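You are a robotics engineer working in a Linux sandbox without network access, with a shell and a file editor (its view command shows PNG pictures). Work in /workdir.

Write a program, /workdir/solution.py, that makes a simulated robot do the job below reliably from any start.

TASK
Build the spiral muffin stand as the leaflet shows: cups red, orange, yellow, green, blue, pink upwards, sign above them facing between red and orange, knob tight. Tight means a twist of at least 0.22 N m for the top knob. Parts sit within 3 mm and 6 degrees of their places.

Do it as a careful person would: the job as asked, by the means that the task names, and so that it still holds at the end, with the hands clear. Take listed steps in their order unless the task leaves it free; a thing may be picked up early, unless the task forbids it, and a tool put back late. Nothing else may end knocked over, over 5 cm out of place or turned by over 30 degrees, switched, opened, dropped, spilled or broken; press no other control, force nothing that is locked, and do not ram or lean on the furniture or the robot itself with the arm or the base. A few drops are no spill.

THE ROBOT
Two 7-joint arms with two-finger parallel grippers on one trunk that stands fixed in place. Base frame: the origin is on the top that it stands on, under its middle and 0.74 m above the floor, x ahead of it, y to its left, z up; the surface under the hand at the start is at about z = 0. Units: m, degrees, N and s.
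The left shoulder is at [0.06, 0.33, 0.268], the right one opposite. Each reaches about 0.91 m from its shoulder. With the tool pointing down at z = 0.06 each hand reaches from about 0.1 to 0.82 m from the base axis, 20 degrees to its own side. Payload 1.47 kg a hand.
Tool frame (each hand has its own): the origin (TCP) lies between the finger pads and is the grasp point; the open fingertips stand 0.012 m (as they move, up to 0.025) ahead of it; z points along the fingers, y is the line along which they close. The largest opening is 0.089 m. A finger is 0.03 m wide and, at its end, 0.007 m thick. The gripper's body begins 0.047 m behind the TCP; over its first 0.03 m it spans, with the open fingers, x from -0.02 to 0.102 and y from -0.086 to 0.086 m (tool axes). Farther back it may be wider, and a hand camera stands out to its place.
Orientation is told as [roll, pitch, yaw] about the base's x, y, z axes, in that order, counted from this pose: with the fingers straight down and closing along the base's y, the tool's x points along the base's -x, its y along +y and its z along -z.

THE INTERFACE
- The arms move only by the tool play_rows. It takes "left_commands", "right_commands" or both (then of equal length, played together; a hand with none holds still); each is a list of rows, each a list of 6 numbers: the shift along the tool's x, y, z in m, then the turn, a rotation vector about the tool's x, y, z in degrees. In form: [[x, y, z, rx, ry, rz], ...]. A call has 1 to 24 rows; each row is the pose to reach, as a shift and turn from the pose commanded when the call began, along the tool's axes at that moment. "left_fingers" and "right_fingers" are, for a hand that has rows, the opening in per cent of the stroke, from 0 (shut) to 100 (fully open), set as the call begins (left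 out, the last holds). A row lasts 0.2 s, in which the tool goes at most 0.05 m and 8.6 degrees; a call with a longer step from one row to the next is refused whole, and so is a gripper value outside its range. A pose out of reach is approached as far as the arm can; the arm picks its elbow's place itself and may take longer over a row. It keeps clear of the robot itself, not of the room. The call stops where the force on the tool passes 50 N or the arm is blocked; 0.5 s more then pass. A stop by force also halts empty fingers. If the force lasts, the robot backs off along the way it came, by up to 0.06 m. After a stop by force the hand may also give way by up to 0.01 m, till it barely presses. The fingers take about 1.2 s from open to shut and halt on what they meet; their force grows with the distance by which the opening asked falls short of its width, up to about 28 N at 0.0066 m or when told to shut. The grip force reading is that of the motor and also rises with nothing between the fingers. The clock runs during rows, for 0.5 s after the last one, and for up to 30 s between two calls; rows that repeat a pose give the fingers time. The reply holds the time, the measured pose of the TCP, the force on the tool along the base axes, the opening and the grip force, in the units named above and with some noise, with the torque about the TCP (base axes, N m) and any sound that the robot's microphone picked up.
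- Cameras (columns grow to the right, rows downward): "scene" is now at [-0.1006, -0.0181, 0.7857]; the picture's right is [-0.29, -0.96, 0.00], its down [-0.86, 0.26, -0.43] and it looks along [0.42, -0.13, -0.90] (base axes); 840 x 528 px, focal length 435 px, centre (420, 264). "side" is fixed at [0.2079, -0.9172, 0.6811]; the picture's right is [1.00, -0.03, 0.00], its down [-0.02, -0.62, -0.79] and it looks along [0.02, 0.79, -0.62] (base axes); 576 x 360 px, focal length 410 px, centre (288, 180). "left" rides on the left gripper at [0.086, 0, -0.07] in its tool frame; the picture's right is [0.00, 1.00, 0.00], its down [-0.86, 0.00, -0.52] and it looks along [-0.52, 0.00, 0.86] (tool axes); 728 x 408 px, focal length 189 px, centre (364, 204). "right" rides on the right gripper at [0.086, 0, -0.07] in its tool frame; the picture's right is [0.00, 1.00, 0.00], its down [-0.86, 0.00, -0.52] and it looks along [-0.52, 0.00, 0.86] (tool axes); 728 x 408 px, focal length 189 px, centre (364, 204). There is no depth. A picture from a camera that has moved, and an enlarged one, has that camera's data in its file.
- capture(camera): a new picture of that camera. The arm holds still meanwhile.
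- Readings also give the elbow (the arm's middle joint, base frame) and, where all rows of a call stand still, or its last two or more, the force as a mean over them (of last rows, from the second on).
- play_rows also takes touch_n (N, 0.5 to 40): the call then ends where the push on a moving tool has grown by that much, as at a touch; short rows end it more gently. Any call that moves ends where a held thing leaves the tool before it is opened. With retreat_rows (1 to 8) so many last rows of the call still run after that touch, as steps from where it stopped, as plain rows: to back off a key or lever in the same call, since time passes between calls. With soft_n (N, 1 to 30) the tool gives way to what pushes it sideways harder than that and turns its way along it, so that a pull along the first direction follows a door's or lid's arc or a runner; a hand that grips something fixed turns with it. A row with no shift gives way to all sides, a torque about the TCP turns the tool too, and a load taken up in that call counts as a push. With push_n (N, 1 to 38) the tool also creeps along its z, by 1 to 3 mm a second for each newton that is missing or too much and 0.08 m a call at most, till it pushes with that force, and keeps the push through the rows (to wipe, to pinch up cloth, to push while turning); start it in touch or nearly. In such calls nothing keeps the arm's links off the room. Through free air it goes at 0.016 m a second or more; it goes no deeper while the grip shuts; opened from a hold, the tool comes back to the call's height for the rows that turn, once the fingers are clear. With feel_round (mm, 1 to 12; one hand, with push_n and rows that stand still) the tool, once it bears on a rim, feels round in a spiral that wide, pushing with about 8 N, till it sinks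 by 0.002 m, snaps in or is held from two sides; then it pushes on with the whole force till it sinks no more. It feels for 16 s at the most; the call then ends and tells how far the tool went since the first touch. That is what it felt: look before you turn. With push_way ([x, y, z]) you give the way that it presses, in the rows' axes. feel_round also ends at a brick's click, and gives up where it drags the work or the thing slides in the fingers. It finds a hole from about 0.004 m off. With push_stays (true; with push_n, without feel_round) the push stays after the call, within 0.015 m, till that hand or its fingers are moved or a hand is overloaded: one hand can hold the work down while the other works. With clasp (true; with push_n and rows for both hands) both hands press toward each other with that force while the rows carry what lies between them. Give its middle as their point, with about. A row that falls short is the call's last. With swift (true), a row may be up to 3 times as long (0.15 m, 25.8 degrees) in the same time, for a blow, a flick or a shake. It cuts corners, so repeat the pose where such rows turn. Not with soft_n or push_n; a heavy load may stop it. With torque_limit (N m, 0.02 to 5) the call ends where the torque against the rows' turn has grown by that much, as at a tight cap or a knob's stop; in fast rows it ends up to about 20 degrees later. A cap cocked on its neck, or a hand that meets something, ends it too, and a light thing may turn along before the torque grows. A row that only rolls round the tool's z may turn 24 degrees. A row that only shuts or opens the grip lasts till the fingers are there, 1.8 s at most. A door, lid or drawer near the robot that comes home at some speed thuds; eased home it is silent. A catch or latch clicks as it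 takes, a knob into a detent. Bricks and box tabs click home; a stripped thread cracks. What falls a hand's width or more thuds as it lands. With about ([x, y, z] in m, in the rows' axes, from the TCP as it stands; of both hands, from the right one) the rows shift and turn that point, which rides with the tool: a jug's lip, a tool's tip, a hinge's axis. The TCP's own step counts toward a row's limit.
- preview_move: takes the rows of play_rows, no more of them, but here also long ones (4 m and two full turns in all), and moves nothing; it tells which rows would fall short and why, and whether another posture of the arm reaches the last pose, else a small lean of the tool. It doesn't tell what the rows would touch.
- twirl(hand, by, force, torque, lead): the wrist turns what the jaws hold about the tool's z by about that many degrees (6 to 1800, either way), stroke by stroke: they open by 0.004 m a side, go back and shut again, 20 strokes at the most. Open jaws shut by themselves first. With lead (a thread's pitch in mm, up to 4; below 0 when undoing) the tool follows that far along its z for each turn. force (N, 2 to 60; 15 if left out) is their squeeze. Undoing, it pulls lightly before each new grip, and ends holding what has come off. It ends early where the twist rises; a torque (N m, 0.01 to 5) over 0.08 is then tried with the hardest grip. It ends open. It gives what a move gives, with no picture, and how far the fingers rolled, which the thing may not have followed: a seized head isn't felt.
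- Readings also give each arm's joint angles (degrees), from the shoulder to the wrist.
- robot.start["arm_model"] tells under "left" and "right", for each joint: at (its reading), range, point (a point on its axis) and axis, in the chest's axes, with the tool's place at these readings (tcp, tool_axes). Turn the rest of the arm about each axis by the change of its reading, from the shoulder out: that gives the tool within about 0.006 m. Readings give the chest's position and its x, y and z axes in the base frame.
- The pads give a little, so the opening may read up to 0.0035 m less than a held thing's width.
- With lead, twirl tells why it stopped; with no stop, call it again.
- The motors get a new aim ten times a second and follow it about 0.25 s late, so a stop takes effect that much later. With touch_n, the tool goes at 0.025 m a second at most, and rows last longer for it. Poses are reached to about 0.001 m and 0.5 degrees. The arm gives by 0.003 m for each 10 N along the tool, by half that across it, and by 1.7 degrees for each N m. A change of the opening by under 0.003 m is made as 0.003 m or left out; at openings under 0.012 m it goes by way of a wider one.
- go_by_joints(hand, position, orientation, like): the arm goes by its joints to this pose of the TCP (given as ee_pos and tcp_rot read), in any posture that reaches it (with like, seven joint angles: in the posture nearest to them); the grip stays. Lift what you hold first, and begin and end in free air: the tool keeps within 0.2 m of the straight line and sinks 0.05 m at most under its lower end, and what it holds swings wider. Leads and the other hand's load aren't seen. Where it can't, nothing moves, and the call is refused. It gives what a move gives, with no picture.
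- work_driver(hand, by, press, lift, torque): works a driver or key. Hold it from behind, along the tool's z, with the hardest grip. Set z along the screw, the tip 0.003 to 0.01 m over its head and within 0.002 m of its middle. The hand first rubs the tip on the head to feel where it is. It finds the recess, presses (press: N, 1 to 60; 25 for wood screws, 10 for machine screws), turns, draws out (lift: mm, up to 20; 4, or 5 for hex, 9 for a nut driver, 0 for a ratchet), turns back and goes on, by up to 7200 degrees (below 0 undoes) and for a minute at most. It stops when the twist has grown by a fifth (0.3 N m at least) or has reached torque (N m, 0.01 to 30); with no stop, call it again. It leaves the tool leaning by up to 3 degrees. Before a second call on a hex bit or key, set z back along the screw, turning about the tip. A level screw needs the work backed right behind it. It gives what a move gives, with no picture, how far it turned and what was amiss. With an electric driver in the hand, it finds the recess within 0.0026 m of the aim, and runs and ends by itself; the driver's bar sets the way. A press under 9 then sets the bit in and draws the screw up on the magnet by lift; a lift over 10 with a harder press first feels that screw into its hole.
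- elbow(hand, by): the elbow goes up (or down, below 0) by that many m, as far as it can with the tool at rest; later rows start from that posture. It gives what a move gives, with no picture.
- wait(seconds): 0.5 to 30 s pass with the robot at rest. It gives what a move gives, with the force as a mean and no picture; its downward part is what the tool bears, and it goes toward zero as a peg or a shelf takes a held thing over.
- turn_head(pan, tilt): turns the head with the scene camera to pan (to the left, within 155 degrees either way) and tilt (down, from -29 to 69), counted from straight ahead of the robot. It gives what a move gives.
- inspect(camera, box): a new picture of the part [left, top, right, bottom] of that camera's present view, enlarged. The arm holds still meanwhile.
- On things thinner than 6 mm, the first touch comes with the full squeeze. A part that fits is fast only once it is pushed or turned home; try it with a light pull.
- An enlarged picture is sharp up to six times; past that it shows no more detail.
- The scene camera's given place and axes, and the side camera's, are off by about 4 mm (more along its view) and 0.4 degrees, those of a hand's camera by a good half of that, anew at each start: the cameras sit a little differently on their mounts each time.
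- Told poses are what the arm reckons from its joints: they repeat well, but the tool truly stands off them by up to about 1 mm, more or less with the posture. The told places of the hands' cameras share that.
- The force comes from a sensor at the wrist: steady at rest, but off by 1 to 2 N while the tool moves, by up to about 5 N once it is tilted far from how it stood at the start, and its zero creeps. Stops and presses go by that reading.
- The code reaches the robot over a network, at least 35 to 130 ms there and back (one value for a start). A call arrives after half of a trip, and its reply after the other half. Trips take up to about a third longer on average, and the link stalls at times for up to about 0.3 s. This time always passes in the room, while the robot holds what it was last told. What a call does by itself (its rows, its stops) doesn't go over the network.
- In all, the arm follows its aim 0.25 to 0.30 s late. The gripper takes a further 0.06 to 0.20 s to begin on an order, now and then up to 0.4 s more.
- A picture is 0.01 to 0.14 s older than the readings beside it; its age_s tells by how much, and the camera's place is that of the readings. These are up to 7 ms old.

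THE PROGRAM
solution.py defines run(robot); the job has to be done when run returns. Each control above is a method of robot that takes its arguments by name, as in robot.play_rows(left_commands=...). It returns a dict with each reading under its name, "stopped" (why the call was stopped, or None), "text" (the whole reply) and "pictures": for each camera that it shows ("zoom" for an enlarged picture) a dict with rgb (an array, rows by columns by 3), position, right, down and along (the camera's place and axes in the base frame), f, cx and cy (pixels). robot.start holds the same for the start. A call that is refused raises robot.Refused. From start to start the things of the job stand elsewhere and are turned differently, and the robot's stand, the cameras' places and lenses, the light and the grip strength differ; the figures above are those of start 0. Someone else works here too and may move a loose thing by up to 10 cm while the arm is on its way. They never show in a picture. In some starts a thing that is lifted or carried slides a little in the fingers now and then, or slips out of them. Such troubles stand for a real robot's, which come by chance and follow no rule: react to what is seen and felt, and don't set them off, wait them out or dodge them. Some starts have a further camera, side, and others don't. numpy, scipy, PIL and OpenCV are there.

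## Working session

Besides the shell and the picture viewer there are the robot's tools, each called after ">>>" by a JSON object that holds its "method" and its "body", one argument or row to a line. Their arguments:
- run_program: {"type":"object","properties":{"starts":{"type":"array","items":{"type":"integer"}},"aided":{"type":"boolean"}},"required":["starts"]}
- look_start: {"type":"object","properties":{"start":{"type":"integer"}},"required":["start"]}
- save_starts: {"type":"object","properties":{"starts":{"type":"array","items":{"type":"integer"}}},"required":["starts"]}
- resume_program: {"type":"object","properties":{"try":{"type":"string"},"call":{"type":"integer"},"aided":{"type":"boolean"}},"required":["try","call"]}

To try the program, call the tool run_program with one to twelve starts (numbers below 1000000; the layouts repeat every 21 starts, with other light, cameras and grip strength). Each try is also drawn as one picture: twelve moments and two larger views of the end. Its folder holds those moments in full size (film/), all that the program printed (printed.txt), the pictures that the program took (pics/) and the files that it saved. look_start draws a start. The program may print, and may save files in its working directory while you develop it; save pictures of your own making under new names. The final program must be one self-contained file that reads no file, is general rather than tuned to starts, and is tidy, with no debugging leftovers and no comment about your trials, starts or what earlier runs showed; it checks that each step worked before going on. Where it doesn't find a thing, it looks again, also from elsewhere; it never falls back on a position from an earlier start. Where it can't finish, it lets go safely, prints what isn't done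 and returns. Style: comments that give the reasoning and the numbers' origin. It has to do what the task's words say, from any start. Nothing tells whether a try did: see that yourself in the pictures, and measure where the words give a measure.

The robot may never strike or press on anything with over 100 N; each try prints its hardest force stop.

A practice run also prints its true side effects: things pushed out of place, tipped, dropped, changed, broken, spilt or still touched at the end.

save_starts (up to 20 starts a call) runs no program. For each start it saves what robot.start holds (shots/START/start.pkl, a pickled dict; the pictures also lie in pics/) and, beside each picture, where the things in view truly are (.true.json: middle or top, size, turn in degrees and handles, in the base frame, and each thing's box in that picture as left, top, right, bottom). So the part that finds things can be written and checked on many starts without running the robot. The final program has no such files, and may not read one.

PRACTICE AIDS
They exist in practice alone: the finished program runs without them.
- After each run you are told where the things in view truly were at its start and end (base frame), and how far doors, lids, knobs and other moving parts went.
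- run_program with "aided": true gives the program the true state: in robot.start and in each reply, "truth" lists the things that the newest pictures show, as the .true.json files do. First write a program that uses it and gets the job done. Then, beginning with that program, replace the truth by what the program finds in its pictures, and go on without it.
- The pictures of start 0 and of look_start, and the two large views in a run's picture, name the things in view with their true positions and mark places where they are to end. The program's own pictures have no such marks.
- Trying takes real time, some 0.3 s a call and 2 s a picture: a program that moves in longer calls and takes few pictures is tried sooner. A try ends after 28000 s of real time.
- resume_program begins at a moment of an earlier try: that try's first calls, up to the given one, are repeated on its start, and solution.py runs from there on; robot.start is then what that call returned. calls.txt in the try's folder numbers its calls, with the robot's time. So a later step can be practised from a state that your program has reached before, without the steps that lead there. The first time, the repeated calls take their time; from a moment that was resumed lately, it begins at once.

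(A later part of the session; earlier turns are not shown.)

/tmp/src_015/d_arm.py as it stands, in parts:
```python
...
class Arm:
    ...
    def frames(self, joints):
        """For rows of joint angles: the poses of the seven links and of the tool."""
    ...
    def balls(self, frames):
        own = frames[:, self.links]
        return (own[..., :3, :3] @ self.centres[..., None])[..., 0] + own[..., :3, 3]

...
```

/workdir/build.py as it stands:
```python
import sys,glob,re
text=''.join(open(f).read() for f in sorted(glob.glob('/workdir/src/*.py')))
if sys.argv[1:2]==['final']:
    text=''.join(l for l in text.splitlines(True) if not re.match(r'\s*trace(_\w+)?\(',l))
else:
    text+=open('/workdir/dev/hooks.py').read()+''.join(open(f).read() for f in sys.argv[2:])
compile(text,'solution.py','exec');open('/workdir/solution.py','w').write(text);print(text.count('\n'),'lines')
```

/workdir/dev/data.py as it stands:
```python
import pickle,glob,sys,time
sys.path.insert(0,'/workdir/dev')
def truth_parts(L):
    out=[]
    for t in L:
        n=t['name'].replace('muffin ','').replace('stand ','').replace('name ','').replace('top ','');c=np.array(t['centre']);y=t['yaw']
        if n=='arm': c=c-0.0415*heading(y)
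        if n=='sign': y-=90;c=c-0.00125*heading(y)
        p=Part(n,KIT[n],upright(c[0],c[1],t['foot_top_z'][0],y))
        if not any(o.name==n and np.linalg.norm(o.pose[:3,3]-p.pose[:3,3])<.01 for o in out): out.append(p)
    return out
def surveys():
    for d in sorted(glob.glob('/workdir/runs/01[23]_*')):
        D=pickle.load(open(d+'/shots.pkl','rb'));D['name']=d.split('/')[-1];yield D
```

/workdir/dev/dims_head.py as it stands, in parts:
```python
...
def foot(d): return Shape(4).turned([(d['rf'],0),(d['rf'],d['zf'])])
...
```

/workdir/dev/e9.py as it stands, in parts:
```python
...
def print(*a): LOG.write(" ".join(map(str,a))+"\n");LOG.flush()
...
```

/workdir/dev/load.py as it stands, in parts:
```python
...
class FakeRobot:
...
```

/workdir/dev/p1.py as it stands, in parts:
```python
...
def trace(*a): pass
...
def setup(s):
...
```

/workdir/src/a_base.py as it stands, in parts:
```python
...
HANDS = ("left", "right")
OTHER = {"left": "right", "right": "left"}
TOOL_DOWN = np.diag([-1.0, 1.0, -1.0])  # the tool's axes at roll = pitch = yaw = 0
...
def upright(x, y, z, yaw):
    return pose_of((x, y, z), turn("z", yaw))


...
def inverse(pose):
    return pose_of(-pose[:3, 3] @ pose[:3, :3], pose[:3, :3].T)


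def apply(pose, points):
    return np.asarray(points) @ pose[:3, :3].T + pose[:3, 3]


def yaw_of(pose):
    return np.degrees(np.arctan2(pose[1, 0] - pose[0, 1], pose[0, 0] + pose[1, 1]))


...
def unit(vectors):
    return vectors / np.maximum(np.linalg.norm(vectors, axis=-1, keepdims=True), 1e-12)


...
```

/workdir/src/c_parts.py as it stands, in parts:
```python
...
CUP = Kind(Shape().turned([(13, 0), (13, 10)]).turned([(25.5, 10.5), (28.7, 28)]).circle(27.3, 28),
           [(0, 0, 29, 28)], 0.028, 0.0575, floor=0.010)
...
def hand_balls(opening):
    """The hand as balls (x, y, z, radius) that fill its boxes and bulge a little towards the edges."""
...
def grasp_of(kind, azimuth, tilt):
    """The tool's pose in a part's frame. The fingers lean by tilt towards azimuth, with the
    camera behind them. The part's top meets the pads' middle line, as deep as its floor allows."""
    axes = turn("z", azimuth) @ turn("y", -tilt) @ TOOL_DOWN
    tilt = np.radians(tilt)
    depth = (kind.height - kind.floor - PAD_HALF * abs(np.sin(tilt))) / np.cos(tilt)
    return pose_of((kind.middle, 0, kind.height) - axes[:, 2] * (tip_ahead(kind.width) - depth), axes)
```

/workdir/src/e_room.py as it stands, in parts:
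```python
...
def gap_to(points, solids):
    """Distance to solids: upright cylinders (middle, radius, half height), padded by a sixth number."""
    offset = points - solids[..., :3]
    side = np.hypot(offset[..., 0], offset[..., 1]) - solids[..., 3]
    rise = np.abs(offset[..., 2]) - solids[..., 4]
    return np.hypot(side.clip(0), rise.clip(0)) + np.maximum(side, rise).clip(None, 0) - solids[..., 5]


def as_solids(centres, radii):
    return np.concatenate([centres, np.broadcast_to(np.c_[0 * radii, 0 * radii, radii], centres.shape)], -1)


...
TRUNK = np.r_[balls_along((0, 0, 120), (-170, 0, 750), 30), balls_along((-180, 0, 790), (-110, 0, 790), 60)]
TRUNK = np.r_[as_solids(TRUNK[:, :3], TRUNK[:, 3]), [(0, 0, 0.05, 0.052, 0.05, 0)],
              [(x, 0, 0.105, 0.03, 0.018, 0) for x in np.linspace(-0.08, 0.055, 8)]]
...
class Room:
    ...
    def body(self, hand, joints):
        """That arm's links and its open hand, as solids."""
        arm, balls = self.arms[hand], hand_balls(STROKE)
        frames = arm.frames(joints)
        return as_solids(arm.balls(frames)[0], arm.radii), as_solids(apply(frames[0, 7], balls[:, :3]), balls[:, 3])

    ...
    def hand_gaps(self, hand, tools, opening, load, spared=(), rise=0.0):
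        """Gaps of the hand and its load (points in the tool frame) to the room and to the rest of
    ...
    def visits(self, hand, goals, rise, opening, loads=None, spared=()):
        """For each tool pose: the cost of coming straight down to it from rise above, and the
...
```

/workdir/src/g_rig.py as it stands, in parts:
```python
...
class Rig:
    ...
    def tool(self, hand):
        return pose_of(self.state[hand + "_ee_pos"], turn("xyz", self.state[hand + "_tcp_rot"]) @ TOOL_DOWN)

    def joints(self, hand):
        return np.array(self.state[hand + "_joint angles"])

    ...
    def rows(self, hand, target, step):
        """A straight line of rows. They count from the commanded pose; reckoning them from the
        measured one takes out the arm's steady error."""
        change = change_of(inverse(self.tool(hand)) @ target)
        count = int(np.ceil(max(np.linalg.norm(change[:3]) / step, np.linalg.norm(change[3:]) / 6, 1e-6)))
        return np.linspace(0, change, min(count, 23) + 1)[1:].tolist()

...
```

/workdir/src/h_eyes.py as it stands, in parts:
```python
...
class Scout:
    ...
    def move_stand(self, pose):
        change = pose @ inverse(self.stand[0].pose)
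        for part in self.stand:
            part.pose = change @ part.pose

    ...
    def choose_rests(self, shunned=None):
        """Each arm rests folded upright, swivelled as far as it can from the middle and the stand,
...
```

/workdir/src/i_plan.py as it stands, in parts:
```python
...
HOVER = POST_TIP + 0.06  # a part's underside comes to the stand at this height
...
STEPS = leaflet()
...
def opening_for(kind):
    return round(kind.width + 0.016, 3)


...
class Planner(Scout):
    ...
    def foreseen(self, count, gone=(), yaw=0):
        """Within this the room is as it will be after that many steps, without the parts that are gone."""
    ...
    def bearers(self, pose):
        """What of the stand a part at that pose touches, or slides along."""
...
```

View /tmp/a.png

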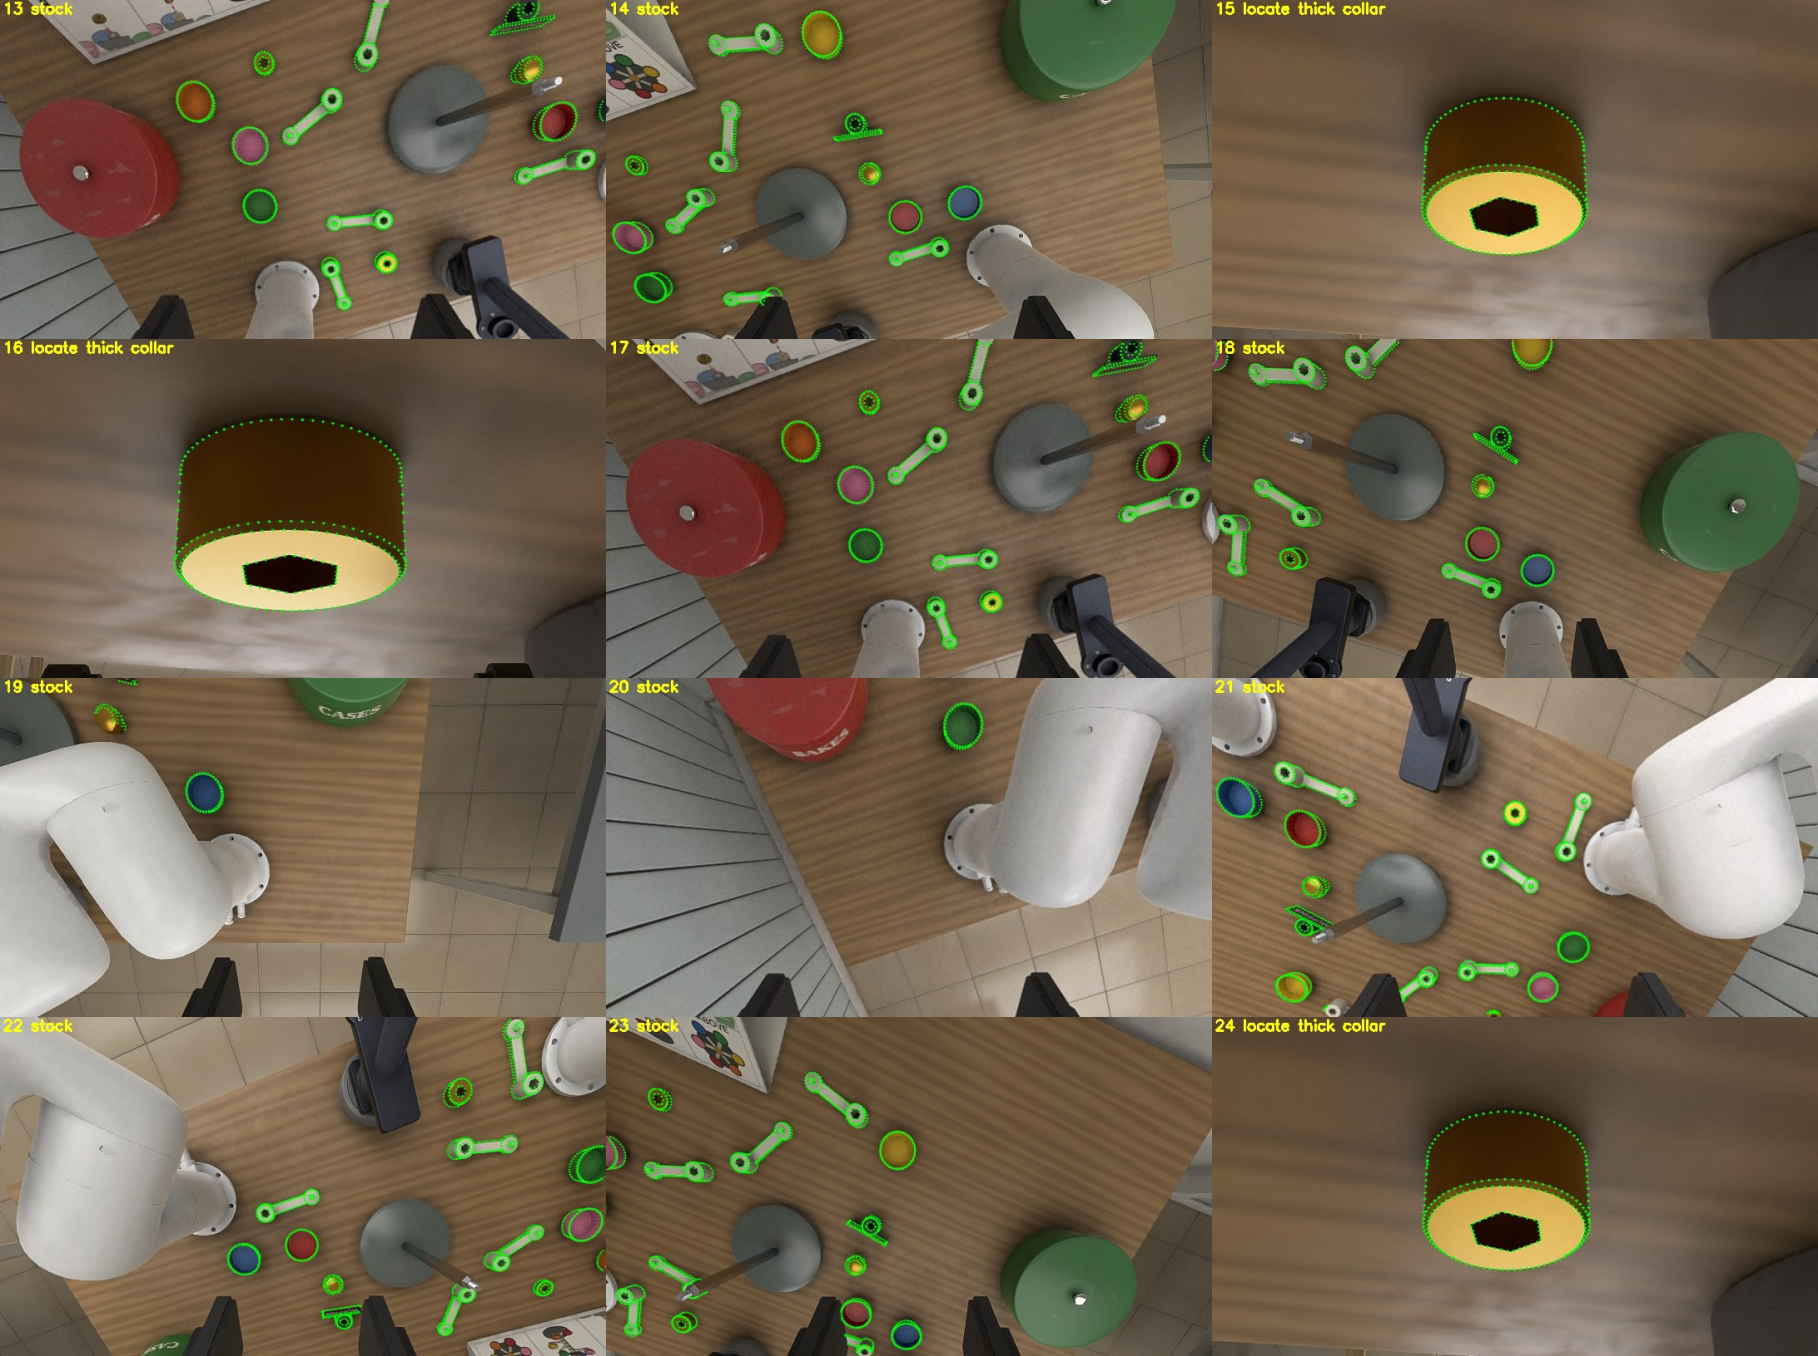

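```bash
cd /workdir; cat > /tmp/t1.py <<'EOF'
import sys; sys.argv=['x','[]']
exec(open('/workdir/dev/p1.py').read().split("if __name__")[0])
J=setup(1); foot=J.stand[0]; col=J.rig.arms['left'].shoulder
print(foot.pose[:2,3],yaw_of(foot.pose),col)
base=foot.pose.copy()
for d in (0.165,0.16):
  for off in (0,):
    v=unit((col-base[:3,3])*(1,1,0)); a=np.degrees(np.arctan2(v[1],v[0]))
    for cup in range(6):
        J.move_stand(upright(*(col-d*v)[:2],0,a+off-60*cup)); J.choose_rests()
        with J.foreseen(7+cup,J.loose) as frame:
            pose=frame@STEPS[7+cup][1]; out=[]
            for tilt in (0,20,-20,30,-30,38,-38,45,55):
                grasps=np.array([grasp_of(CUP,az,tilt) for az in range(0,360,15)]); loads=np.array([apply(inverse(g),CUP.shape.points[::8]) for g in grasps])
                r=[]
                for hand in HANDS:
                    c,_=J.room.visits(hand,pose@grasps,HOVER-pose[2,3],opening_for(CUP),loads,J.bearers(pose)); r.append('%.1f'%c.min())
                room,robot=J.room.hand_gaps('left',pose@grasps,opening_for(CUP),loads,J.bearers(pose),HOVER-pose[2,3]); k=np.minimum(room,robot).argmax()
                out.append('%d:%s(%d %d)'%(tilt,'/'.join(r),room[k]*1000,robot[k]*1000))
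        print(d,off,cup,' '.join(out))
EOF
python /tmp/t1.py
cat > /tmp/x1.py <<'EOF'

def run(robot):
    rig=Rig.__new__(Rig); rig.robot=robot
    S=pickle.load(open('/workdir/shots/10/start.pkl','rb'))
    arm=Arm(S["arm_model"]["right"],np.array(S["chest position"]))
    print(robot.start['right_joint angles'],robot.start['left_joint angles'])
    goal=np.array([61,22,21,74,-8,85,-60.])
    T=arm.frames(goal)[0,7]; angles = Rotation.from_matrix(T[:3, :3] @ TOOL_DOWN).as_euler("xyz", degrees=True)
    try: robot.go_by_joints(hand='right',position=T[:3,3].tolist(),orientation=angles.tolist(),like=goal.tolist()); print('ok')
    except robot.Refused as e: print(e)
    r=Rig.__new__(Rig); r.robot=robot; r.state=dict(robot.start)
    print(robot.preview_move(right_commands=r.rows('right',T,0.02))['text'][:900])
EOF
python build.py dev /tmp/x1.py
```

```text
[0.207 0.255] -149.0 [0.06   0.3301 0.2678]
0.165 0 0 0:inf/inf(9 40) 20:inf/inf(9 40) -20:inf/inf(6 40) 30:inf/inf(9 40) -30:inf/inf(9 40) 38:inf/inf(9 28) -38:inf/inf(9 40) 45:inf/inf(9 40) 55:inf/inf(9 22)
0.165 0 1 0:inf/inf(9 40) 20:inf/inf(9 40) -20:inf/inf(9 40) 30:inf/inf(9 40) -30:inf/inf(9 40) 38:inf/inf(9 40) -38:inf/inf(9 40) 45:inf/inf(9 40) 55:inf/inf(9 40)
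0.165 0 2 0:inf/inf(9 40) 20:inf/inf(9 40) -20:inf/inf(9 40) 30:inf/inf(9 40) -30:inf/inf(9 40) 38:inf/inf(9 40) -38:inf/inf(9 40) 45:inf/inf(9 40) 55:inf/inf(9 25)
0.165 0 3 0:inf/inf(9 40) 20:inf/inf(9 40) -20:inf/inf(9 40) 30:inf/inf(9 40) -30:inf/inf(9 40) 38:inf/inf(9 40) -38:inf/inf(9 40) 45:inf/inf(9 40) 55:inf/inf(9 40)
0.165 0 4 0:inf/inf(9 40) 20:inf/inf(9 40) -20:inf/inf(9 40) 30:inf/inf(9 40) -30:inf/inf(9 40) 38:inf/inf(9 40) -38:inf/inf(9 40) 45:inf/inf(9 40) 55:inf/inf(9 40)
0.165 0 5 0:inf/inf(9 40) 20:3.1/inf(9 40) -20:inf/inf(9 40) 30:2.4/inf(9 40) -30:inf/inf(9 40) 38:2.6/inf(9 40) -38:3.1/inf(9 40) 45:inf/inf(9 40) 55:inf/inf(9 40)
0.16 0 0 0:inf/inf(4 40) 20:inf/inf(4 40) -20:inf/inf(4 40) 30:inf/inf(4 29) -30:inf/inf(4 40) 38:inf/inf(4 40) -38:inf/inf(4 40) 45:inf/inf(4 40) 55:inf/inf(4 23)
0.16 0 1 0:inf/inf(4 40) 20:inf/inf(4 40) -20:inf/inf(4 40) 30:inf/inf(4 40) -30:inf/inf(4 40) 38:inf/inf(4 40) -38:inf/inf(4 40) 45:inf/inf(4 34) 55:inf/inf(4 31)
0.16 0 2 0:inf/inf(4 40) 20:inf/inf(4 40) -20:inf/inf(4 40) 30:inf/inf(4 40) -30:inf/inf(4 40) 38:inf/inf(4 40) -38:inf/inf(4 40) 45:inf/inf(4 40) 55:inf/inf(4 37)
0.16 0 3 0:inf/inf(4 40) 20:inf/inf(4 40) -20:inf/inf(4 40) 30:inf/inf(4 40) -30:inf/inf(4 40) 38:inf/inf(4 40) -38:inf/inf(4 40) 45:inf/inf(4 40) 55:inf/inf(4 40)
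0.16 0 4 0:inf/inf(4 40) 20:inf/inf(4 40) -20:inf/inf(4 40) 30:inf/inf(4 40) -30:inf/inf(4 40) 38:inf/inf(4 40) -38:inf/inf(4 40) 45:inf/inf(4 40) 55:inf/inf(4 40)
0.16 0 5 0:inf/inf(4 40) 20:inf/inf(4 40) -20:inf/inf(4 40) 30:3.6/inf(4 40) -30:inf/inf(4 40) 38:3.4/inf(4 40) -38:3.5/inf(4 40) 45:inf/inf(4 40) 55:inf/inf(4 40)
1850 lines
```

>>> {"method": "resume_program", "body": {
  "try": "021_start10",
  "call": 76,
  "aided": true
}}

```text
start 10: the program ran to its end; ended at 89 s after 2 calls; force stops 0; side effects: none; picture: runs/022_start10/film.png
truly, at the start (base frame, m): stand foot middle [0.259, 0.234, 0.122], turned -88.0 degrees; thick collar middle [0.298, 0.375, 0.009], turned -120.0 degrees; stand arm middle [0.15, 0.447, 0.013], turned -107.0 degrees; red muffin cup middle [0.308, -0.094, 0.014], turned -108.0 degrees; stand arm middle [0.429, 0.156, 0.013], turned 93.0 degrees; orange muffin cup middle [0.396, 0.436, 0.014], turned 105.0 degrees; stand arm middle [0.183, 0.565, 0.013], turned 166.0 degrees; yellow muffin cup middle [0.414, -0.12, 0.014], turned -71.0 degrees; stand arm middle [0.126, 0.058, 0.013], turned 18.0 degrees; green muffin cup middle [0.225, 0.492, 0.014], turned -90.0 degrees; stand arm middle [0.259, 0.031, 0.013], turned -110.0 degrees; blue muffin cup middle [0.173, -0.122, 0.014], turned -98.0 degrees; stand arm middle [0.609, 0.116, 0.013], turned -58.0 degrees; pink muffin cup middle [0.305, 0.506, 0.014], turned -88.0 degrees; name sign middle [0.445, -0.005, 0.013], turned -89.0 degrees; thin collar middle [0.379, 0.303, 0.004], turned -153.0 degrees
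truly, at the end (base frame, m): stand foot middle [0.193, 0.231, 0.122], turned -89.0 degrees; thick collar middle [0.298, 0.375, 0.009], turned -120.0 degrees; stand arm middle [0.15, 0.447, 0.013], turned -107.0 degrees; red muffin cup middle [0.308, -0.094, 0.014], turned -108.0 degrees; stand arm middle [0.429, 0.156, 0.013], turned 93.0 degrees; orange muffin cup middle [0.396, 0.436, 0.014], turned 105.0 degrees; stand arm middle [0.183, 0.565, 0.013], turned 166.0 degrees; yellow muffin cup middle [0.414, -0.12, 0.014], turned -71.0 degrees; stand arm middle [0.126, 0.058, 0.013], turned 18.0 degrees; green muffin cup middle [0.225, 0.492, 0.014], turned -90.0 degrees; stand arm middle [0.259, 0.031, 0.013], turned -110.0 degrees; blue muffin cup middle [0.173, -0.122, 0.014], turned -98.0 degrees; stand arm middle [0.609, 0.116, 0.013], turned -58.0 degrees; pink muffin cup middle [0.305, 0.506, 0.014], turned -88.0 degrees; name sign middle [0.445, -0.005, 0.013], turned -89.0 degrees; thin collar middle [0.379, 0.303, 0.004], turned -153.0 degrees
[21.6, 12.3, 24.3, 70.2, -6.3, 98.7, -46.0] [-14.9, -20.1, 0.1, 55.2, -0.1, 144.9, 0.2]
ok
right hand would fall short: row 1, 2, 3, 4, 5, 6, 7, 8, 9, 10, 11, 12, 13, 14, 15, 16, 17, 18 (row 1: the arm would meet the other arm; short by 0.016 m and 2.0 degrees; another posture of the arm reaches the last pose)
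```

```bash
cd /workdir; grep -B3 -m1 REFUSED runs/021_start1/log.txt | cut -c1-250;  grep "route left" runs/021_start1/log.txt | sed -n 7,10p | cut -c1-250; grep -B3 -A5 -m1 REFUSED runs/021_start14/log.txt | cut -c1-250; grep "route left" runs/021_start14/log.txt | cut -c1-250;  sed -n '/ 540.8/,/ 566.4 #390 TROUBLE/p' runs/021_start14/log.txt | cut -c1-250; grep -n -i "refus" runs/021_start1/calls.txt | head -3
```

```text
 104.2 #72 locate thick collar <410.9 413.5 0.0 y145.4 l0.0> 0.9903 0.6768 moved [-0.08 -0.03 0.00 mm 0.00 0.00 1.02] TRUE(-0.9 -2.5 0.0 y0.6)
 108.0 #74 gripped 0.0349 28.2 [0 -0.3 0.5] off [-0.36 0.10 -0.17 mm 0.04 -0.00 0.18]
 109.4 #76 route right [[63, 62, 8, 58, -44, 32, -123], [37, 38, 40, 62, 15, 90, 86]]
 109.4 #77    REFUSED swing right [63 62 8 58 -44 32 -123] [50 50 24 60 -15 61 -19]
  29.7 #30 route left [[15, -41, 18, 135, -5, 110, -34], [-14, -62, -15, 128, -8, 99, -25]]
  33.1 #34 route left [[-14, -62, -15, 128, -8, 99, -25], [-15, -20, 0, 55, 0, 145, 0]]
 136.6 #94 route left [[-16, -20, 0, 56, 0, 145, 0], [-12, -65, -10, 130, -10, 99, 0]]
 139.6 #98 route left [[-12, -65, -10, 130, -10, 99, 0], [-15, -20, 0, 55, 0, 145, 0]]
 489.1 #331 locate arm <323.8 -330.0 0.0 y-94.2 l0.0> 0.7326 0.6688 moved [0.40 -0.10 0.00 mm 0.00 0.00 0.12] TRUE(2.3 1.4 0.0 y0.2)
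 493.6 #333 gripped 0.03 27.8 [-0.2 0.5 0.2] off [0.47 0.21 -0.02 mm -0.11 0.30 0.12]
 495.1 #335 route right [[-68, 42, 92, 140, -50, 94, 5], [-81, 41, 104, 134, -49, 103, -5], [-25, -25, 13, 115, 36, 115, 54], [-10, -33, 5, 132, 33, 103, 55]]
 497.1 #337    REFUSED swing right [-81 41 104 134 -49 103 -5] [-53 8 59 125 -6 109 24]
 497.1 #337 route right [[-81, 41, 104, 134, -48, 103, -5], [-3, -37, -5, 122, 30, 116, 62], [-10, -33, 5, 132, 33, 103, 55]]
 497.1 #338    REFUSED swing right [-81 41 104 134 -48 103 -5] [-48 8 58 129 -16 109 23]
 497.1 #338 route right [[-81, 41, 104, 134, -48, 103, -5], [-15, -30, 5, 122, 33, 112, 55], [-10, -33, 5, 132, 33, 103, 55]]
 507.5 #347 in hand arm [-0.33 0.34 0.04 mm 0.01 0.12 0.13] 0.5064 0.03 TRUE(1.3 -2.1 -0.2 y0.4)
 507.5 #347 line up arm [-0.13 0.37 -0.01 mm 0.00 0.00 -0.04] 0.8704 0.8405
  11.2 #8 route left [[34, 22, 16, 57, 10, 115, -127], [49, 23, 23, 73, -9, 85, 40]]
  16.2 #12 route left [[51, 23, 20, 73, -8, 86, 40], [21, 27, 45, 79, 11, 80, 90]]
  18.5 #15 route left [[22, 26, 43, 79, 12, 81, 89], [65, 20, 1, 75, 0, 84, 135]]
  20.7 #18 route left [[64, 21, 2, 75, -1, 84, 135], [-13, 19, 80, 105, 4, 51, 130]]
  23.6 #21 route left [[-10, 16, 77, 104, 7, 52, 128], [51, 23, 21, 73, -8, 85, -30]]
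  28.8 #25 route left [[50, 23, 22, 73, -9, 86, -30], [-42, -21, 106, 100, -5, 57, -120]]
  33.7 #30 route left [[-41, -22, 106, 100, -5, 57, -120], [-36, 19, 96, 81, -6, 108, -120]]
  37.0 #34 route left [[-36, 18, 95, 81, -5, 108, -121], [-75, -20, 0, 55, 0, 145, 0]]
 122.4 #86 route left [[-80, -20, 2, 55, 2, 145, -2], [37, -38, 21, 118, 4, 86, 35]]
 129.8 #93 route left [[37, -38, 21, 118, 4, 86, 34], [-75, -20, 0, 55, 0, 145, 0]]
 171.3 #103 route left [[-77, -20, 1, 55, 1, 145, -1], [109, 30, -58, 61, -3, 93, -92], [125, 16, -70, 134, -25, 57, -54], [111, 21, -68, 139, -28, 42, -60]]
 194.5 #120 route left [[113, 16, -71, 142, -38, 39, -59], [114, -25, -55, 140, -56, 82, -46], [15, 20, 55, 82, 20, 73, 107], [-3, 26, 69, 94, 13, 66, 102]]
 253.4 #158 route left [[-3, 25, 68, 94, 15, 65, 101], [-51, -44, 17, 50, 17, 165, 9], [-75, -20, 0, 55, 0, 145, 0]]
 397.1 #263 route left [[-77, -20, 1, 55, 1, 145, -1], [37, -38, 21, 118, 4, 86, 35]]
 403.8 #269 route left [[36, -38, 21, 118, 4, 86, 35], [-75, -20, 0, 55, 0, 145, 0]]
 586.8 #402 route left [[-78, -20, 1, 55, 0, 145, -1], [37, -38, 21, 118, 4, 86, 35]]
 593.3 #408 route left [[37, -38, 21, 118, 4, 86, 35], [-75, -20, 0, 55, 0, 145, 0]]
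 616.5 #421 route left [[-77, -20, 1, 55, 1, 145, -1], [45, -55, -12, 122, 3, 121, -120]]
 620.6 #425 route left [[46, -56, -12, 122, 3, 121, -119], [-75, -20, 0, 55, 0, 145, 0]]
1216.8 #871 route left [[-77, -20, 1, 55, 0, 145, -1], [-48, -54, 42, 63, -9, 132, -10], [50, 11, 7, 102, -12, 66, -93], [59, 23, -15, 114, -5, 40, -105]]
1221.5 #873 route left [[-26, -34, 62, 61, -30, 141, 15], [4, -27, 50, 71, -40, 147, 29], [47, 7, -4, 137, -16, 33, -99], [59, 23, -15, 114, -5, 40, -105]]
1239.0 #887 route left [[56, 23, -12, 114, -8, 41, -100], [0, 20, 44, 123, -23, 54, -15]]
1251.7 #895 route left [[1, 20, 44, 122, -23, 55, -15], [-2, -23, 43, 145, 10, 61, -43], [-46, -30, 2, 78, 12, 115, 9], [-75, -20, 0, 55, 0, 145, 0]]
1307.2 #937 route left [[-77, -20, 1, 55, 0, 145, -1], [-20, -66, 6, 75, 3, 150, 3], [42, 8, 11, 115, -2, 57, 114], [53, 29, -2, 101, 1, 50, 110]]
1328.3 #952 route left [[54, 29, -3, 101, 1, 50, 110], [50, 17, -2, 109, 0, 54, 108], [52, 9, 15, 77, -2, 95, 111], [56, 23, 16, 70, -6, 89, 115]]
1505.8 #971 route left [[39, 25, 40, 71, -16, 89, -88], [-75, -20, 0, 55, 0, 145, 0]]
 540.8 #372 PLAN arm right 4.621 <166.2 -215.9 0.0 y90.3 l0.0> grasp [-0.3957 -0.4716 -0.788]
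 543.9 #374 route right [[-9, -33, 4, 132, 33, 102, 56], [131, -66, -26, 154, -28, 98, -8], [136, -49, -49, 171, -51, 92, -10]]
 548.7 #376    swing off right [131 -66 -26 154 -28 98 -8] [127 -64 -23 154 -26 96 -11]
 550.0 #377    swing off right [136 -49 -49 171 -51 92 -10] [132 -45 -44 172 -49 88 -12]
 550.0 #380 locate arm <166.6 -215.9 0.0 y90.2 l0.0> 0.8141 0.7716 moved [0.08 -0.33 0.00 mm 0.00 0.00 -0.08] TRUE(1.6 1.4 0.0 y-0.2)
 552.4 #382 locate arm <166.4 -215.9 0.0 y90.2 l0.0> 0.8038 0.7476 moved [-0.01 0.13 0.00 mm 0.00 0.00 -0.05] TRUE(1.7 1.4 0.0 y-0.2)
 557.0 #384 gripped 0.0296 27.7 [-0.1 1 0.6] off [0.19 0.21 -0.18 mm 0.06 -0.10 -0.18]
 558.4 #385 route right [[131, -46, -44, 172, -49, 89, -13], [149, -40, -32, 165, -26, 91, -1], [79, -94, -38, 151, -31, 81, 162]]
 560.1 #386    swing off right [149 -40 -32 165 -26 91 -1] [144 -38 -28 165 -24 90 -4]
 562.5 #387    swing off right [114 -67 -35 158 -29 86 80] [108 -64 -32 158 -25 83 76]
 564.6 #388    swing off right [79 -94 -38 151 -31 81 162] [57 -79 -34 153 -11 71 141]
 564.6 #388 route right [[57, -79, -34, 153, -11, 71, 141], [79, -94, -38, 151, -31, 81, 162]]
 565.5 #389    swing off right [79 -94 -38 151 -31 81 162] [58 -79 -34 153 -11 71 141]
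 565.5 #389 route right [[58, -79, -34, 153, -11, 71, 141], [79, -94, -38, 151, -31, 81, 162]]
 566.4 #390    swing off right [79 -94 -38 151 -31 81 162] [57 -79 -34 153 -11 71 141]
 566.4 #390 route right None
 566.4 #390 TROUBLE the right arm found no free way
```

```bash
cd /workdir; cat runs/02[01]_*/log.txt runs/017*/log.txt | grep "swing off" | sed 's/.*swing off//' | awk '{g=$3; gsub(/[\[\]]/,"",g); if (g>8 || g<-8) print}' | sort -u; python - <<'EOF'
import pickle
S=pickle.load(open('/workdir/shots/10/start.pkl','rb'));print(S['arm_model']['right']['range'],S['arm_model']['left']['range'])
EOF
```

```text
 left [-48 -54 42 63 -9 132 -10] [-26 -34 62 61 -30 141 15]
 left [-75 -20 0 55 0 145 0] [-81 -20 2 55 2 145 -2]
 left [-90 -20 0 55 0 145 0] [-86 -20 -2 55 -1 145 2]
 left [10 -51 -61 156 -30 53 124] [7 -48 -59 156 -26 51 120]
 left [10 36 31 36 4 116 65] [11 35 27 36 7 116 64]
 left [103 -107 -59 157 -45 124 77] [98 -100 -59 158 -44 119 72]
 left [114 -25 -55 140 -56 82 -46] [109 -22 -51 140 -54 80 -47]
 left [117 23 -64 98 -14 75 -73] [113 21 -59 97 -17 76 -71]
 left [13 30 22 41 -0 114 52] [11 30 26 41 -2 114 54]
 left [14 16 18 67 6 109 42] [17 16 13 66 7 110 40]
 left [20 10 11 105 2 102 7] [16 10 16 105 1 102 8]
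 left [30 -81 -56 144 -37 108 78] [27 -76 -56 145 -34 104 74]
 left [35 13 26 73 -22 107 106] [38 13 21 73 -21 106 106]
 left [39 55 42 29 5 107 87] [41 54 31 30 13 107 85]
 left [67 -76 -35 134 -16 119 81] [62 -72 -34 134 -14 117 75]
 left [84 -73 -41 144 -39 105 37] [79 -70 -40 145 -37 102 34]
 left [87 33 -48 64 39 141 33] [85 32 -44 65 37 140 35]
 right [-135 -20 0 55 0 145 0] [-129 -20 -2 55 -1 145 2]
 right [-17 64 76 121 -112 45 -109] [-16 60 73 121 -111 41 -108]
 right [-5 -106 -70 169 -57 123 51] [-8 -101 -69 170 -56 118 48]
 right [-60 -67 -19 124 -4 116 -70] [-64 -66 -18 124 -2 116 -74]
 right [-75 -20 0 55 0 145 0] [-80 -20 2 55 1 145 -2]
 right [-83 -47 27 28 -1 126 15] [-80 -48 31 31 -5 124 16]
 right [-88 75 125 124 -55 72 96] [-92 70 124 125 -51 68 93]
 right [-90 -20 0 55 0 145 0] [-86 -20 -2 55 -1 145 2]
 right [-97 -14 14 74 -3 129 74] [-93 -14 11 73 -4 129 75]
 right [103 61 -77 119 27 25 -129] [102 59 -76 120 22 24 -125]
 right [114 -67 -35 158 -29 86 80] [108 -64 -32 158 -25 83 76]
 right [131 -66 -26 154 -28 98 -8] [127 -64 -23 154 -26 96 -11]
 right [136 -49 -49 171 -51 92 -10] [132 -45 -44 172 -49 88 -12]
 right [138 -52 -12 143 -41 109 -60] [133 -51 -9 143 -40 106 -63]
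 right [142 -45 -30 170 -56 80 -40] [137 -43 -26 170 -54 78 -42]
 right [142 -53 -23 164 -49 94 -47] [138 -51 -19 164 -47 91 -49]
 right [149 -40 -32 165 -26 91 -1] [144 -38 -28 165 -24 90 -4]
 right [5 -47 -8 36 4 134 -1] [-23 -27 -88 28 87 155 -26]
 right [79 -94 -38 151 -31 81 162] [57 -79 -34 153 -11 71 141]
 right [79 -94 -38 151 -31 81 162] [58 -79 -34 153 -11 71 141]
 right [83 23 -9 115 41 67 40] [79 22 -4 116 39 66 41]
 right [90 62 -82 133 48 33 -140] [90 59 -81 134 43 30 -137]
 right [95 37 -61 119 7 45 -111] [92 35 -58 119 3 45 -108]
[[-175.0, 175.0], [-116.0, 118.0], [-175.0, 175.0], [-3.0, 181.0], [-175.0, 175.0], [-95.0, 178.0], [-175.0, 175.0]] [[-175.0, 175.0], [-116.0, 118.0], [-175.0, 175.0], [-3.0, 181.0], [-175.0, 175.0], [-95.0, 178.0], [-175.0, 175.0]]
```

```bash
cd /workdir; cat > /tmp/t2.py <<'EOF'
exec(open('/workdir/dev/load.py').read())
D=pickle.load(open('/workdir/shots/10/start.pkl','rb'));J=Planner(FakeRobot(D));R=J.room
def show(h,a,b,other):
    arm=R.arms[h];R.rests={OTHER[h]:np.array(other,float)};Q=np.linspace(a,b,9);F=arm.frames(Q);hb=hand_balls(.05)
    ol,oh=R.body(OTHER[h],R.rests[OTHER[h]]); print(h,a,b)
    for q,f in zip(Q,F):
        L=arm.balls(f[None])[0];H=apply(f[7],hb[:,:3]);own=as_solids(L,arm.radii);out=[]
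        for n,c,r,S in(('L-ol',L,arm.radii,ol),('L-oh',L,arm.radii,oh),('H-ol',H,hb[:,3],ol),('H-oh',H,hb[:,3],oh),('L-tr',L[arm.links>0],arm.radii[arm.links>0],TRUNK),('H-tr',H,hb[:,3],TRUNK),('H-own',H,hb[:,3],own[arm.links<4]),('W-own',L[arm.links>3],arm.radii[arm.links>3],own[arm.links<2])):
            g=gap_to(c[:,None],S)-r[:,None];i,j=np.unravel_index(g.argmin(),g.shape)
            if g.min()<.09: out.append('%s %d (%s,%s)'%(n,g.min()*1000,arm.links[i] if n=='L-ol' else hb[i,:3].round(2) if n[0]=='H' else i,arm.links[j] if n[-2:]=='ol' else j))
        print('  ',f[7,:3,3].round(3),'elbow',f[3,:3,3].round(2),*out)
show('right',[22,12,24,70,-6,99,-46],[61,22,21,74,-8,85,-60],[-15,-20,0,55,0,145,0])
show('right',[63,62,8,58,-44,32,-123],[50,50,24,60,-15,61,-19],[-15,-20,0,55,0,145,0])
show('right',[-81,41,104,134,-49,103,-5],[-53,8,59,125,-6,109,24],[-75,-20,0,55,0,145,0])
show('right',[108,-64,-32,158,-25,83,76],[79,-94,-38,151,-31,81,162],[-75,-20,0,55,0,145,0])
show('left',[-77,-20,1,55,0,145,-1],[-48,-54,42,63,-9,132,-10],[-75,-20,0,55,0,145,0])
EOF
python /tmp/t2.py
```

```text
right [22, 12, 24, 70, -6, 99, -46] [61, 22, 21, 74, -8, 85, -60]
   [0.445 0.005 0.428] elbow [ 0.15 -0.27  0.54]
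   [0.426 0.04  0.416] elbow [ 0.15 -0.26  0.54]
   [0.402 0.075 0.403] elbow [ 0.15 -0.25  0.54]
   [0.375 0.107 0.391] elbow [ 0.15 -0.24  0.54]
   [0.345 0.138 0.378] elbow [ 0.15 -0.23  0.53]
   [0.312 0.166 0.365] elbow [ 0.14 -0.22  0.53]
   [0.276 0.191 0.351] elbow [ 0.13 -0.21  0.53] L-oh 86 (67,99)
   [0.237 0.214 0.338] elbow [ 0.13 -0.2   0.52] L-oh 69 (67,97) H-ol 75 ([ 0.1   0.   -0.08],1)
   [0.195 0.233 0.324] elbow [ 0.12 -0.19  0.52] L-oh 60 (67,61) H-ol 30 ([ 0.1   0.   -0.08],1)
right [63, 62, 8, 58, -44, 32, -123] [50, 50, 24, 60, -15, 61, -19]
   [0.402 0.406 0.088] elbow [ 0.18 -0.07  0.36]
   [0.408 0.395 0.096] elbow [ 0.19 -0.08  0.37]
   [0.411 0.385 0.105] elbow [ 0.19 -0.08  0.37]
   [0.41  0.374 0.113] elbow [ 0.19 -0.09  0.38]
   [0.407 0.364 0.122] elbow [ 0.2  -0.1   0.39]
   [0.402 0.354 0.132] elbow [ 0.2 -0.1  0.4]
   [0.394 0.345 0.143] elbow [ 0.2  -0.11  0.4 ]
   [0.383 0.336 0.155] elbow [ 0.21 -0.11  0.41]
   [0.371 0.327 0.168] elbow [ 0.21 -0.12  0.42]
right [-81, 41, 104, 134, -49, 103, -5] [-53, 8, 59, 125, -6, 109, 24]
   [ 0.357 -0.365  0.166] elbow [ 0.14 -0.5   0.5 ]
   [ 0.338 -0.365  0.159] elbow [ 0.15 -0.48  0.51]
   [ 0.32  -0.365  0.157] elbow [ 0.15 -0.47  0.52]
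   [ 0.306 -0.363  0.159] elbow [ 0.16 -0.45  0.52]
   [ 0.294 -0.36   0.164] elbow [ 0.16 -0.43  0.53]
   [ 0.286 -0.354  0.172] elbow [ 0.16 -0.41  0.54]
   [ 0.281 -0.347  0.181] elbow [ 0.15 -0.39  0.54]
   [ 0.279 -0.338  0.192] elbow [ 0.15 -0.37  0.55]
   [ 0.28  -0.327  0.204] elbow [ 0.14 -0.36  0.55]
right [108, -64, -32, 158, -25, 83, 76] [79, -94, -38, 151, -31, 81, 162]
   [ 0.136 -0.129  0.216] elbow [ 0.16 -0.55  0.44]
   [ 0.155 -0.128  0.232] elbow [ 0.15 -0.57  0.42]
   [ 0.174 -0.13   0.247] elbow [ 0.14 -0.58  0.4 ]
   [ 0.194 -0.136  0.263] elbow [ 0.12 -0.6   0.38]
   [ 0.214 -0.145  0.279] elbow [ 0.11 -0.61  0.37]
   [ 0.233 -0.156  0.294] elbow [ 0.09 -0.62  0.35]
   [ 0.252 -0.171  0.309] elbow [ 0.07 -0.62  0.33]
   [ 0.269 -0.189  0.324] elbow [ 0.05 -0.62  0.31]
   [ 0.284 -0.21   0.338] elbow [ 0.04 -0.63  0.29]
left [-77, -20, 1, 55, 0, 145, -1] [-48, -54, 42, 63, -9, 132, -10]
   [0.1   0.483 0.639] elbow [0.05 0.28 0.56] H-own 67 ([-0.04  0.   -0.11],47)
   [0.124 0.454 0.649] elbow [0.04 0.26 0.56] H-own 71 ([-0.04  0.   -0.11],47)
   [0.145 0.421 0.656] elbow [0.04 0.24 0.55] H-own 75 ([-0.04  0.   -0.11],47)
   [0.162 0.383 0.662] elbow [0.03 0.22 0.54] H-own 78 ([-0.04  0.   -0.11],47)
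   [0.174 0.342 0.664] elbow [0.01 0.2  0.53] H-own 82 ([-0.04  0.   -0.11],47)
   [0.181 0.299 0.664] elbow [-0.    0.18  0.52] H-own 86 ([-0.04  0.   -0.11],47)
   [0.182 0.253 0.66 ] elbow [-0.02  0.17  0.51] L-tr 68 (29,22)
   [0.178 0.207 0.652] elbow [-0.04  0.16  0.49] L-tr 37 (29,21)
   [0.169 0.161 0.641] elbow [-0.06  0.15  0.47] L-tr 9 (31,21)
```

```bash
cd /workdir; cat > /tmp/x1.py <<'EOF'

def run(robot):
    S=pickle.load(open('/workdir/shots/10/start.pkl','rb'))
    arm=Arm(S["arm_model"]["right"],np.array(S["chest position"]))
    q=np.array(robot.start['right_joint angles']);print(q,robot.start['left_joint angles'])
    end=np.array([37,38,40,62,15,90,86.])
    for share in (0.5,0.25,0.1,0.5,0.75,1):
        goal=q+share*(end-q)
        T=arm.frames(goal)[0,7]; angles = Rotation.from_matrix(T[:3, :3] @ TOOL_DOWN).as_euler("xyz", degrees=True)
        try: r=robot.go_by_joints(hand='right',position=T[:3,3].tolist(),orientation=angles.tolist(),like=goal.tolist()); print('ok',goal.round(),r['right_joint angles'])
        except robot.Refused as e: print(share,T[:3,3].round(3),angles.round(),e)
EOF
python build.py dev /tmp/x1.py; sed -n 74,80p runs/021_start1/calls.txt
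```

```text
1849 lines
74 108.0 s play_rows
75 109.4 s play_rows
76 109.5 s capture
77 115.1 s go_by_joints
78 116.6 s go_by_joints
79 118.9 s go_by_joints
80 118.9 s capture
```

>>> {"method": "resume_program", "body": {
  "try": "021_start1",
  "call": 76,
  "aided": true
}}

```text
start 1: the program ran to its end; ended at 113 s after 6 calls; force stops 0; side effects: tree low is still touched; picture: runs/023_start1/film.png
truly, at the start (base frame, m): stand foot middle [0.207, 0.255, 0.122], turned -89.0 degrees; thick collar middle [0.41, 0.411, 0.009], turned -94.0 degrees; stand arm middle [0.086, 0.437, 0.013], turned -168.0 degrees; red muffin cup middle [0.258, -0.02, 0.014], turned -79.0 degrees; stand arm middle [0.032, 0.184, 0.013], turned -134.0 degrees; orange muffin cup middle [0.383, 0.537, 0.014], turned -88.0 degrees; stand arm middle [0.333, 0.339, 0.013], turned 81.0 degrees; yellow muffin cup middle [0.356, -0.044, 0.014], turned -83.0 degrees; stand arm middle [0.318, -0.125, 0.013], turned -166.0 degrees; green muffin cup middle [0.109, 0.544, 0.014], turned -96.0 degrees; stand arm middle [0.447, 0.034, 0.013], turned -60.0 degrees; blue muffin cup middle [0.086, 0.065, 0.014], turned -102.0 degrees; stand arm middle [0.205, 0.073, 0.013], turned -163.0 degrees; pink muffin cup middle [0.284, 0.486, 0.014], turned -109.0 degrees; name sign middle [0.376, 0.171, 0.013], turned -132.0 degrees; thin collar middle [0.395, 0.296, 0.004], turned 159.0 degrees
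truly, at the end (base frame, m): stand foot middle [0.207, 0.255, 0.122], turned -89.0 degrees; thick collar middle [0.414, 0.396, 0.078], turned -119.0 degrees; stand arm middle [0.086, 0.437, 0.013], turned -168.0 degrees; red muffin cup middle [0.258, -0.02, 0.014], turned -79.0 degrees; stand arm middle [0.032, 0.184, 0.013], turned -134.0 degrees; orange muffin cup middle [0.383, 0.537, 0.014], turned -88.0 degrees; stand arm middle [0.333, 0.339, 0.013], turned 81.0 degrees; yellow muffin cup middle [0.356, -0.044, 0.014], turned -83.0 degrees; stand arm middle [0.318, -0.125, 0.013], turned -166.0 degrees; green muffin cup middle [0.109, 0.544, 0.014], turned -96.0 degrees; stand arm middle [0.447, 0.034, 0.013], turned -60.0 degrees; blue muffin cup middle [0.086, 0.065, 0.014], turned -102.0 degrees; stand arm middle [0.205, 0.073, 0.013], turned -163.0 degrees; pink muffin cup middle [0.284, 0.486, 0.014], turned -109.0 degrees; name sign middle [0.376, 0.171, 0.013], turned -132.0 degrees; thin collar middle [0.395, 0.296, 0.004], turned 159.0 degrees
[  63.1   62.2    7.7   58.   -44.3   31.5 -123.1] [-15.7, -20.3, 0.3, 55.5, 0.3, 144.6, -0.1]
0.5 [0.371 0.328 0.167] [  0.  13. -92.] it found no way there; nothing moved
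ok [ 57.  56.  16.  59. -29.  46. -71.] [57.6, 55.8, 13.7, 59.5, -27.3, 45.4, -71.8]
ok [  60.   60.   11.   58.  -38.   37. -102.] [59.2, 60.0, 13.3, 58.4, -41.3, 37.9, -100.9]
0.5 [0.371 0.328 0.167] [  0.  13. -92.] it found no way there; nothing moved
0.75 [0.303 0.296 0.238] [ -20.   -9. -145.] it found no way there; nothing moved
1 [0.223 0.254 0.332] [  0. -38. 165.] it found no way there; nothing moved
```

```bash
cd /workdir; cat > /tmp/x1.py <<'EOF'

def run(robot):
    S=pickle.load(open('/workdir/shots/10/start.pkl','rb'))
    arm=Arm(S["arm_model"]["right"],np.array(S["chest position"]))
    r=Rig.__new__(Rig); r.robot=robot; r.state=dict(robot.start); _S['rig']=r
    q=np.array(robot.start['right_joint angles'])
    end=np.array([37,38,40,62,15,90,86.])
    def go(goal,like=True,dp=0):
        T=arm.frames(goal)[0,7]; angles = Rotation.from_matrix(T[:3, :3] @ TOOL_DOWN).as_euler("xyz", degrees=True)
        try: r.state.update(robot.go_by_joints(hand='right',position=(T[:3,3]+dp).tolist(),orientation=angles.tolist(),**({'like':goal.tolist()} if like else {}))); trace('ok',goal.round(),r.joints('right'),r.tool('right'))
        except robot.Refused as e: trace(goal.round(),like,dp,e)
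    T=arm.frames(q+.5*(end-q))[0,7]
    trace(robot.preview_move(right_commands=r.rows('right',T,0.02))['text'][:400])
    for s in (.3,.35,.4,.45,.5): go(q+s*(end-q))
    g=q+.5*(end-q)
    go(g,False); go(g,True,np.array([0,0,.03])); go(g,True,np.array([0.03,0,0])); go(g,True,np.array([0,0,.1]));go(g,True,np.array([0,0,.2])); go(end); go(end,False)
    for c in ('scene','right'): cv2.imwrite(c+'.png',robot.capture(camera=c)['pictures'][c]['rgb'][...,::-1])
EOF
python build.py dev /tmp/x1.py
```

```text
1855 lines
```

>>> {"method": "resume_program", "body": {
  "try": "021_start1",
  "call": 76
}}

```text
start 1: the program ran to its end; ended at 124 s after 15 calls; force stops 0; side effects: none; picture: runs/024_start1/film.png
truly, at the start (base frame, m): stand foot middle [0.207, 0.255, 0.122], turned -89.0 degrees; thick collar middle [0.41, 0.411, 0.009], turned -94.0 degrees; stand arm middle [0.086, 0.437, 0.013], turned -168.0 degrees; red muffin cup middle [0.258, -0.02, 0.014], turned -79.0 degrees; stand arm middle [0.032, 0.184, 0.013], turned -134.0 degrees; orange muffin cup middle [0.383, 0.537, 0.014], turned -88.0 degrees; stand arm middle [0.333, 0.339, 0.013], turned 81.0 degrees; yellow muffin cup middle [0.356, -0.044, 0.014], turned -83.0 degrees; stand arm middle [0.318, -0.125, 0.013], turned -166.0 degrees; green muffin cup middle [0.109, 0.544, 0.014], turned -96.0 degrees; stand arm middle [0.447, 0.034, 0.013], turned -60.0 degrees; blue muffin cup middle [0.086, 0.065, 0.014], turned -102.0 degrees; stand arm middle [0.205, 0.073, 0.013], turned -163.0 degrees; pink muffin cup middle [0.284, 0.486, 0.014], turned -109.0 degrees; name sign middle [0.376, 0.171, 0.013], turned -132.0 degrees; thin collar middle [0.395, 0.296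, 0.004], turned 159.0 degrees
truly, at the end (base frame, m): stand foot middle [0.207, 0.255, 0.122], turned -89.0 degrees; thick collar middle [0.41, 0.455, 0.009], turned 157.0 degrees; stand arm middle [0.086, 0.437, 0.013], turned -168.0 degrees; red muffin cup middle [0.258, -0.02, 0.014], turned -79.0 degrees; stand arm middle [0.032, 0.184, 0.013], turned -134.0 degrees; orange muffin cup middle [0.383, 0.537, 0.014], turned -88.0 degrees; stand arm middle [0.333, 0.339, 0.013], turned 81.0 degrees; yellow muffin cup middle [0.356, -0.044, 0.014], turned -83.0 degrees; stand arm middle [0.318, -0.125, 0.013], turned -166.0 degrees; green muffin cup middle [0.109, 0.544, 0.014], turned -96.0 degrees; stand arm middle [0.447, 0.034, 0.013], turned -60.0 degrees; blue muffin cup middle [0.086, 0.065, 0.014], turned -102.0 degrees; stand arm middle [0.205, 0.073, 0.013], turned -163.0 degrees; pink muffin cup middle [0.284, 0.486, 0.014], turned -109.0 degrees; name sign middle [0.376, 0.171, 0.013], turned -132.0 degrees; thin collar middle [0.395, 0.296, 0.004], turned 159.0 degrees
```

```bash
cd /workdir; cat runs/024_start1/log.txt
```

```text
 109.5 #0 every row is in reach
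 111.9 #0 ok [55 55 17 59 -27 49 -60] [55.3 55 17.3 59.1 -26.8 49.2 -60.2] <404.2 356.0 128.4 y135.5 l158.9>
 112.8 #0 ok [54 54 19 59 -24 52 -50] [54.8 53.5 17.5 59.5 -22.1 51.7 -50.6] <397.7 349.1 136.9 y160.6 l161.7>
 114.1 #0 ok [53 53 21 60 -21 55 -39] [52.8 52.5 20.4 59.5 -20.5 54.8 -39.7] <390.6 342.5 147.1 y-169.9 l163.9>
 115.1 #0 ok [51 51 22 60 -18 58 -29] [52.3 50.8 20.4 60.1 -15.9 57.4 -29.6] <381.2 334.6 156.8 y-134.3 l165.8>
 116.2 #0 ok [50 50 24 60 -15 61 -19] [50 50 23.7 60.2 -14.5 60.6 -18.5] <371.0 327.8 167.1 y-91.8 l166.8>
 117.0 #0 ok [50 50 24 60 -15 61 -19] [50.1 50 23.7 60.1 -14.5 60.7 -18.6] <370.7 327.9 166.9 y-91.7 l166.8>
 118.0 #0 ok [50 50 24 60 -15 61 -19] [50.7 49.3 23.9 56.3 -14 65.1 -18.8] <370.4 328.1 196.8 y-91.7 l166.8>
 118.8 #0 ok [50 50 24 60 -15 61 -19] [52.5 54.2 17.7 51.1 -9.3 64.3 -23.6] <400.8 328.6 167.5 y-91.7 l166.8>
 119.9 #0 ok [50 50 24 60 -15 61 -19] [60.4 50.8 6.9 39.1 -0.1 78.1 -24.1] <371.5 328.2 267.1 y-92.7 l166.8>
 119.9 #0 [50 50 24 60 -15 61 -19] True [0 0 0.2] it found no way there; nothing moved
 122.8 #0 ok [37 38 40 62 15 90 86] [36.8 37.7 40.2 62.5 15.1 89.7 85.8] <222.5 254.4 332.1 y164.8 l141.5>
 123.6 #0 ok [37 38 40 62 15 90 86] [36.7 37.7 40.1 62.5 15.1 89.7 85.7] <222.9 254.3 332.4 y164.5 l141.6>
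```

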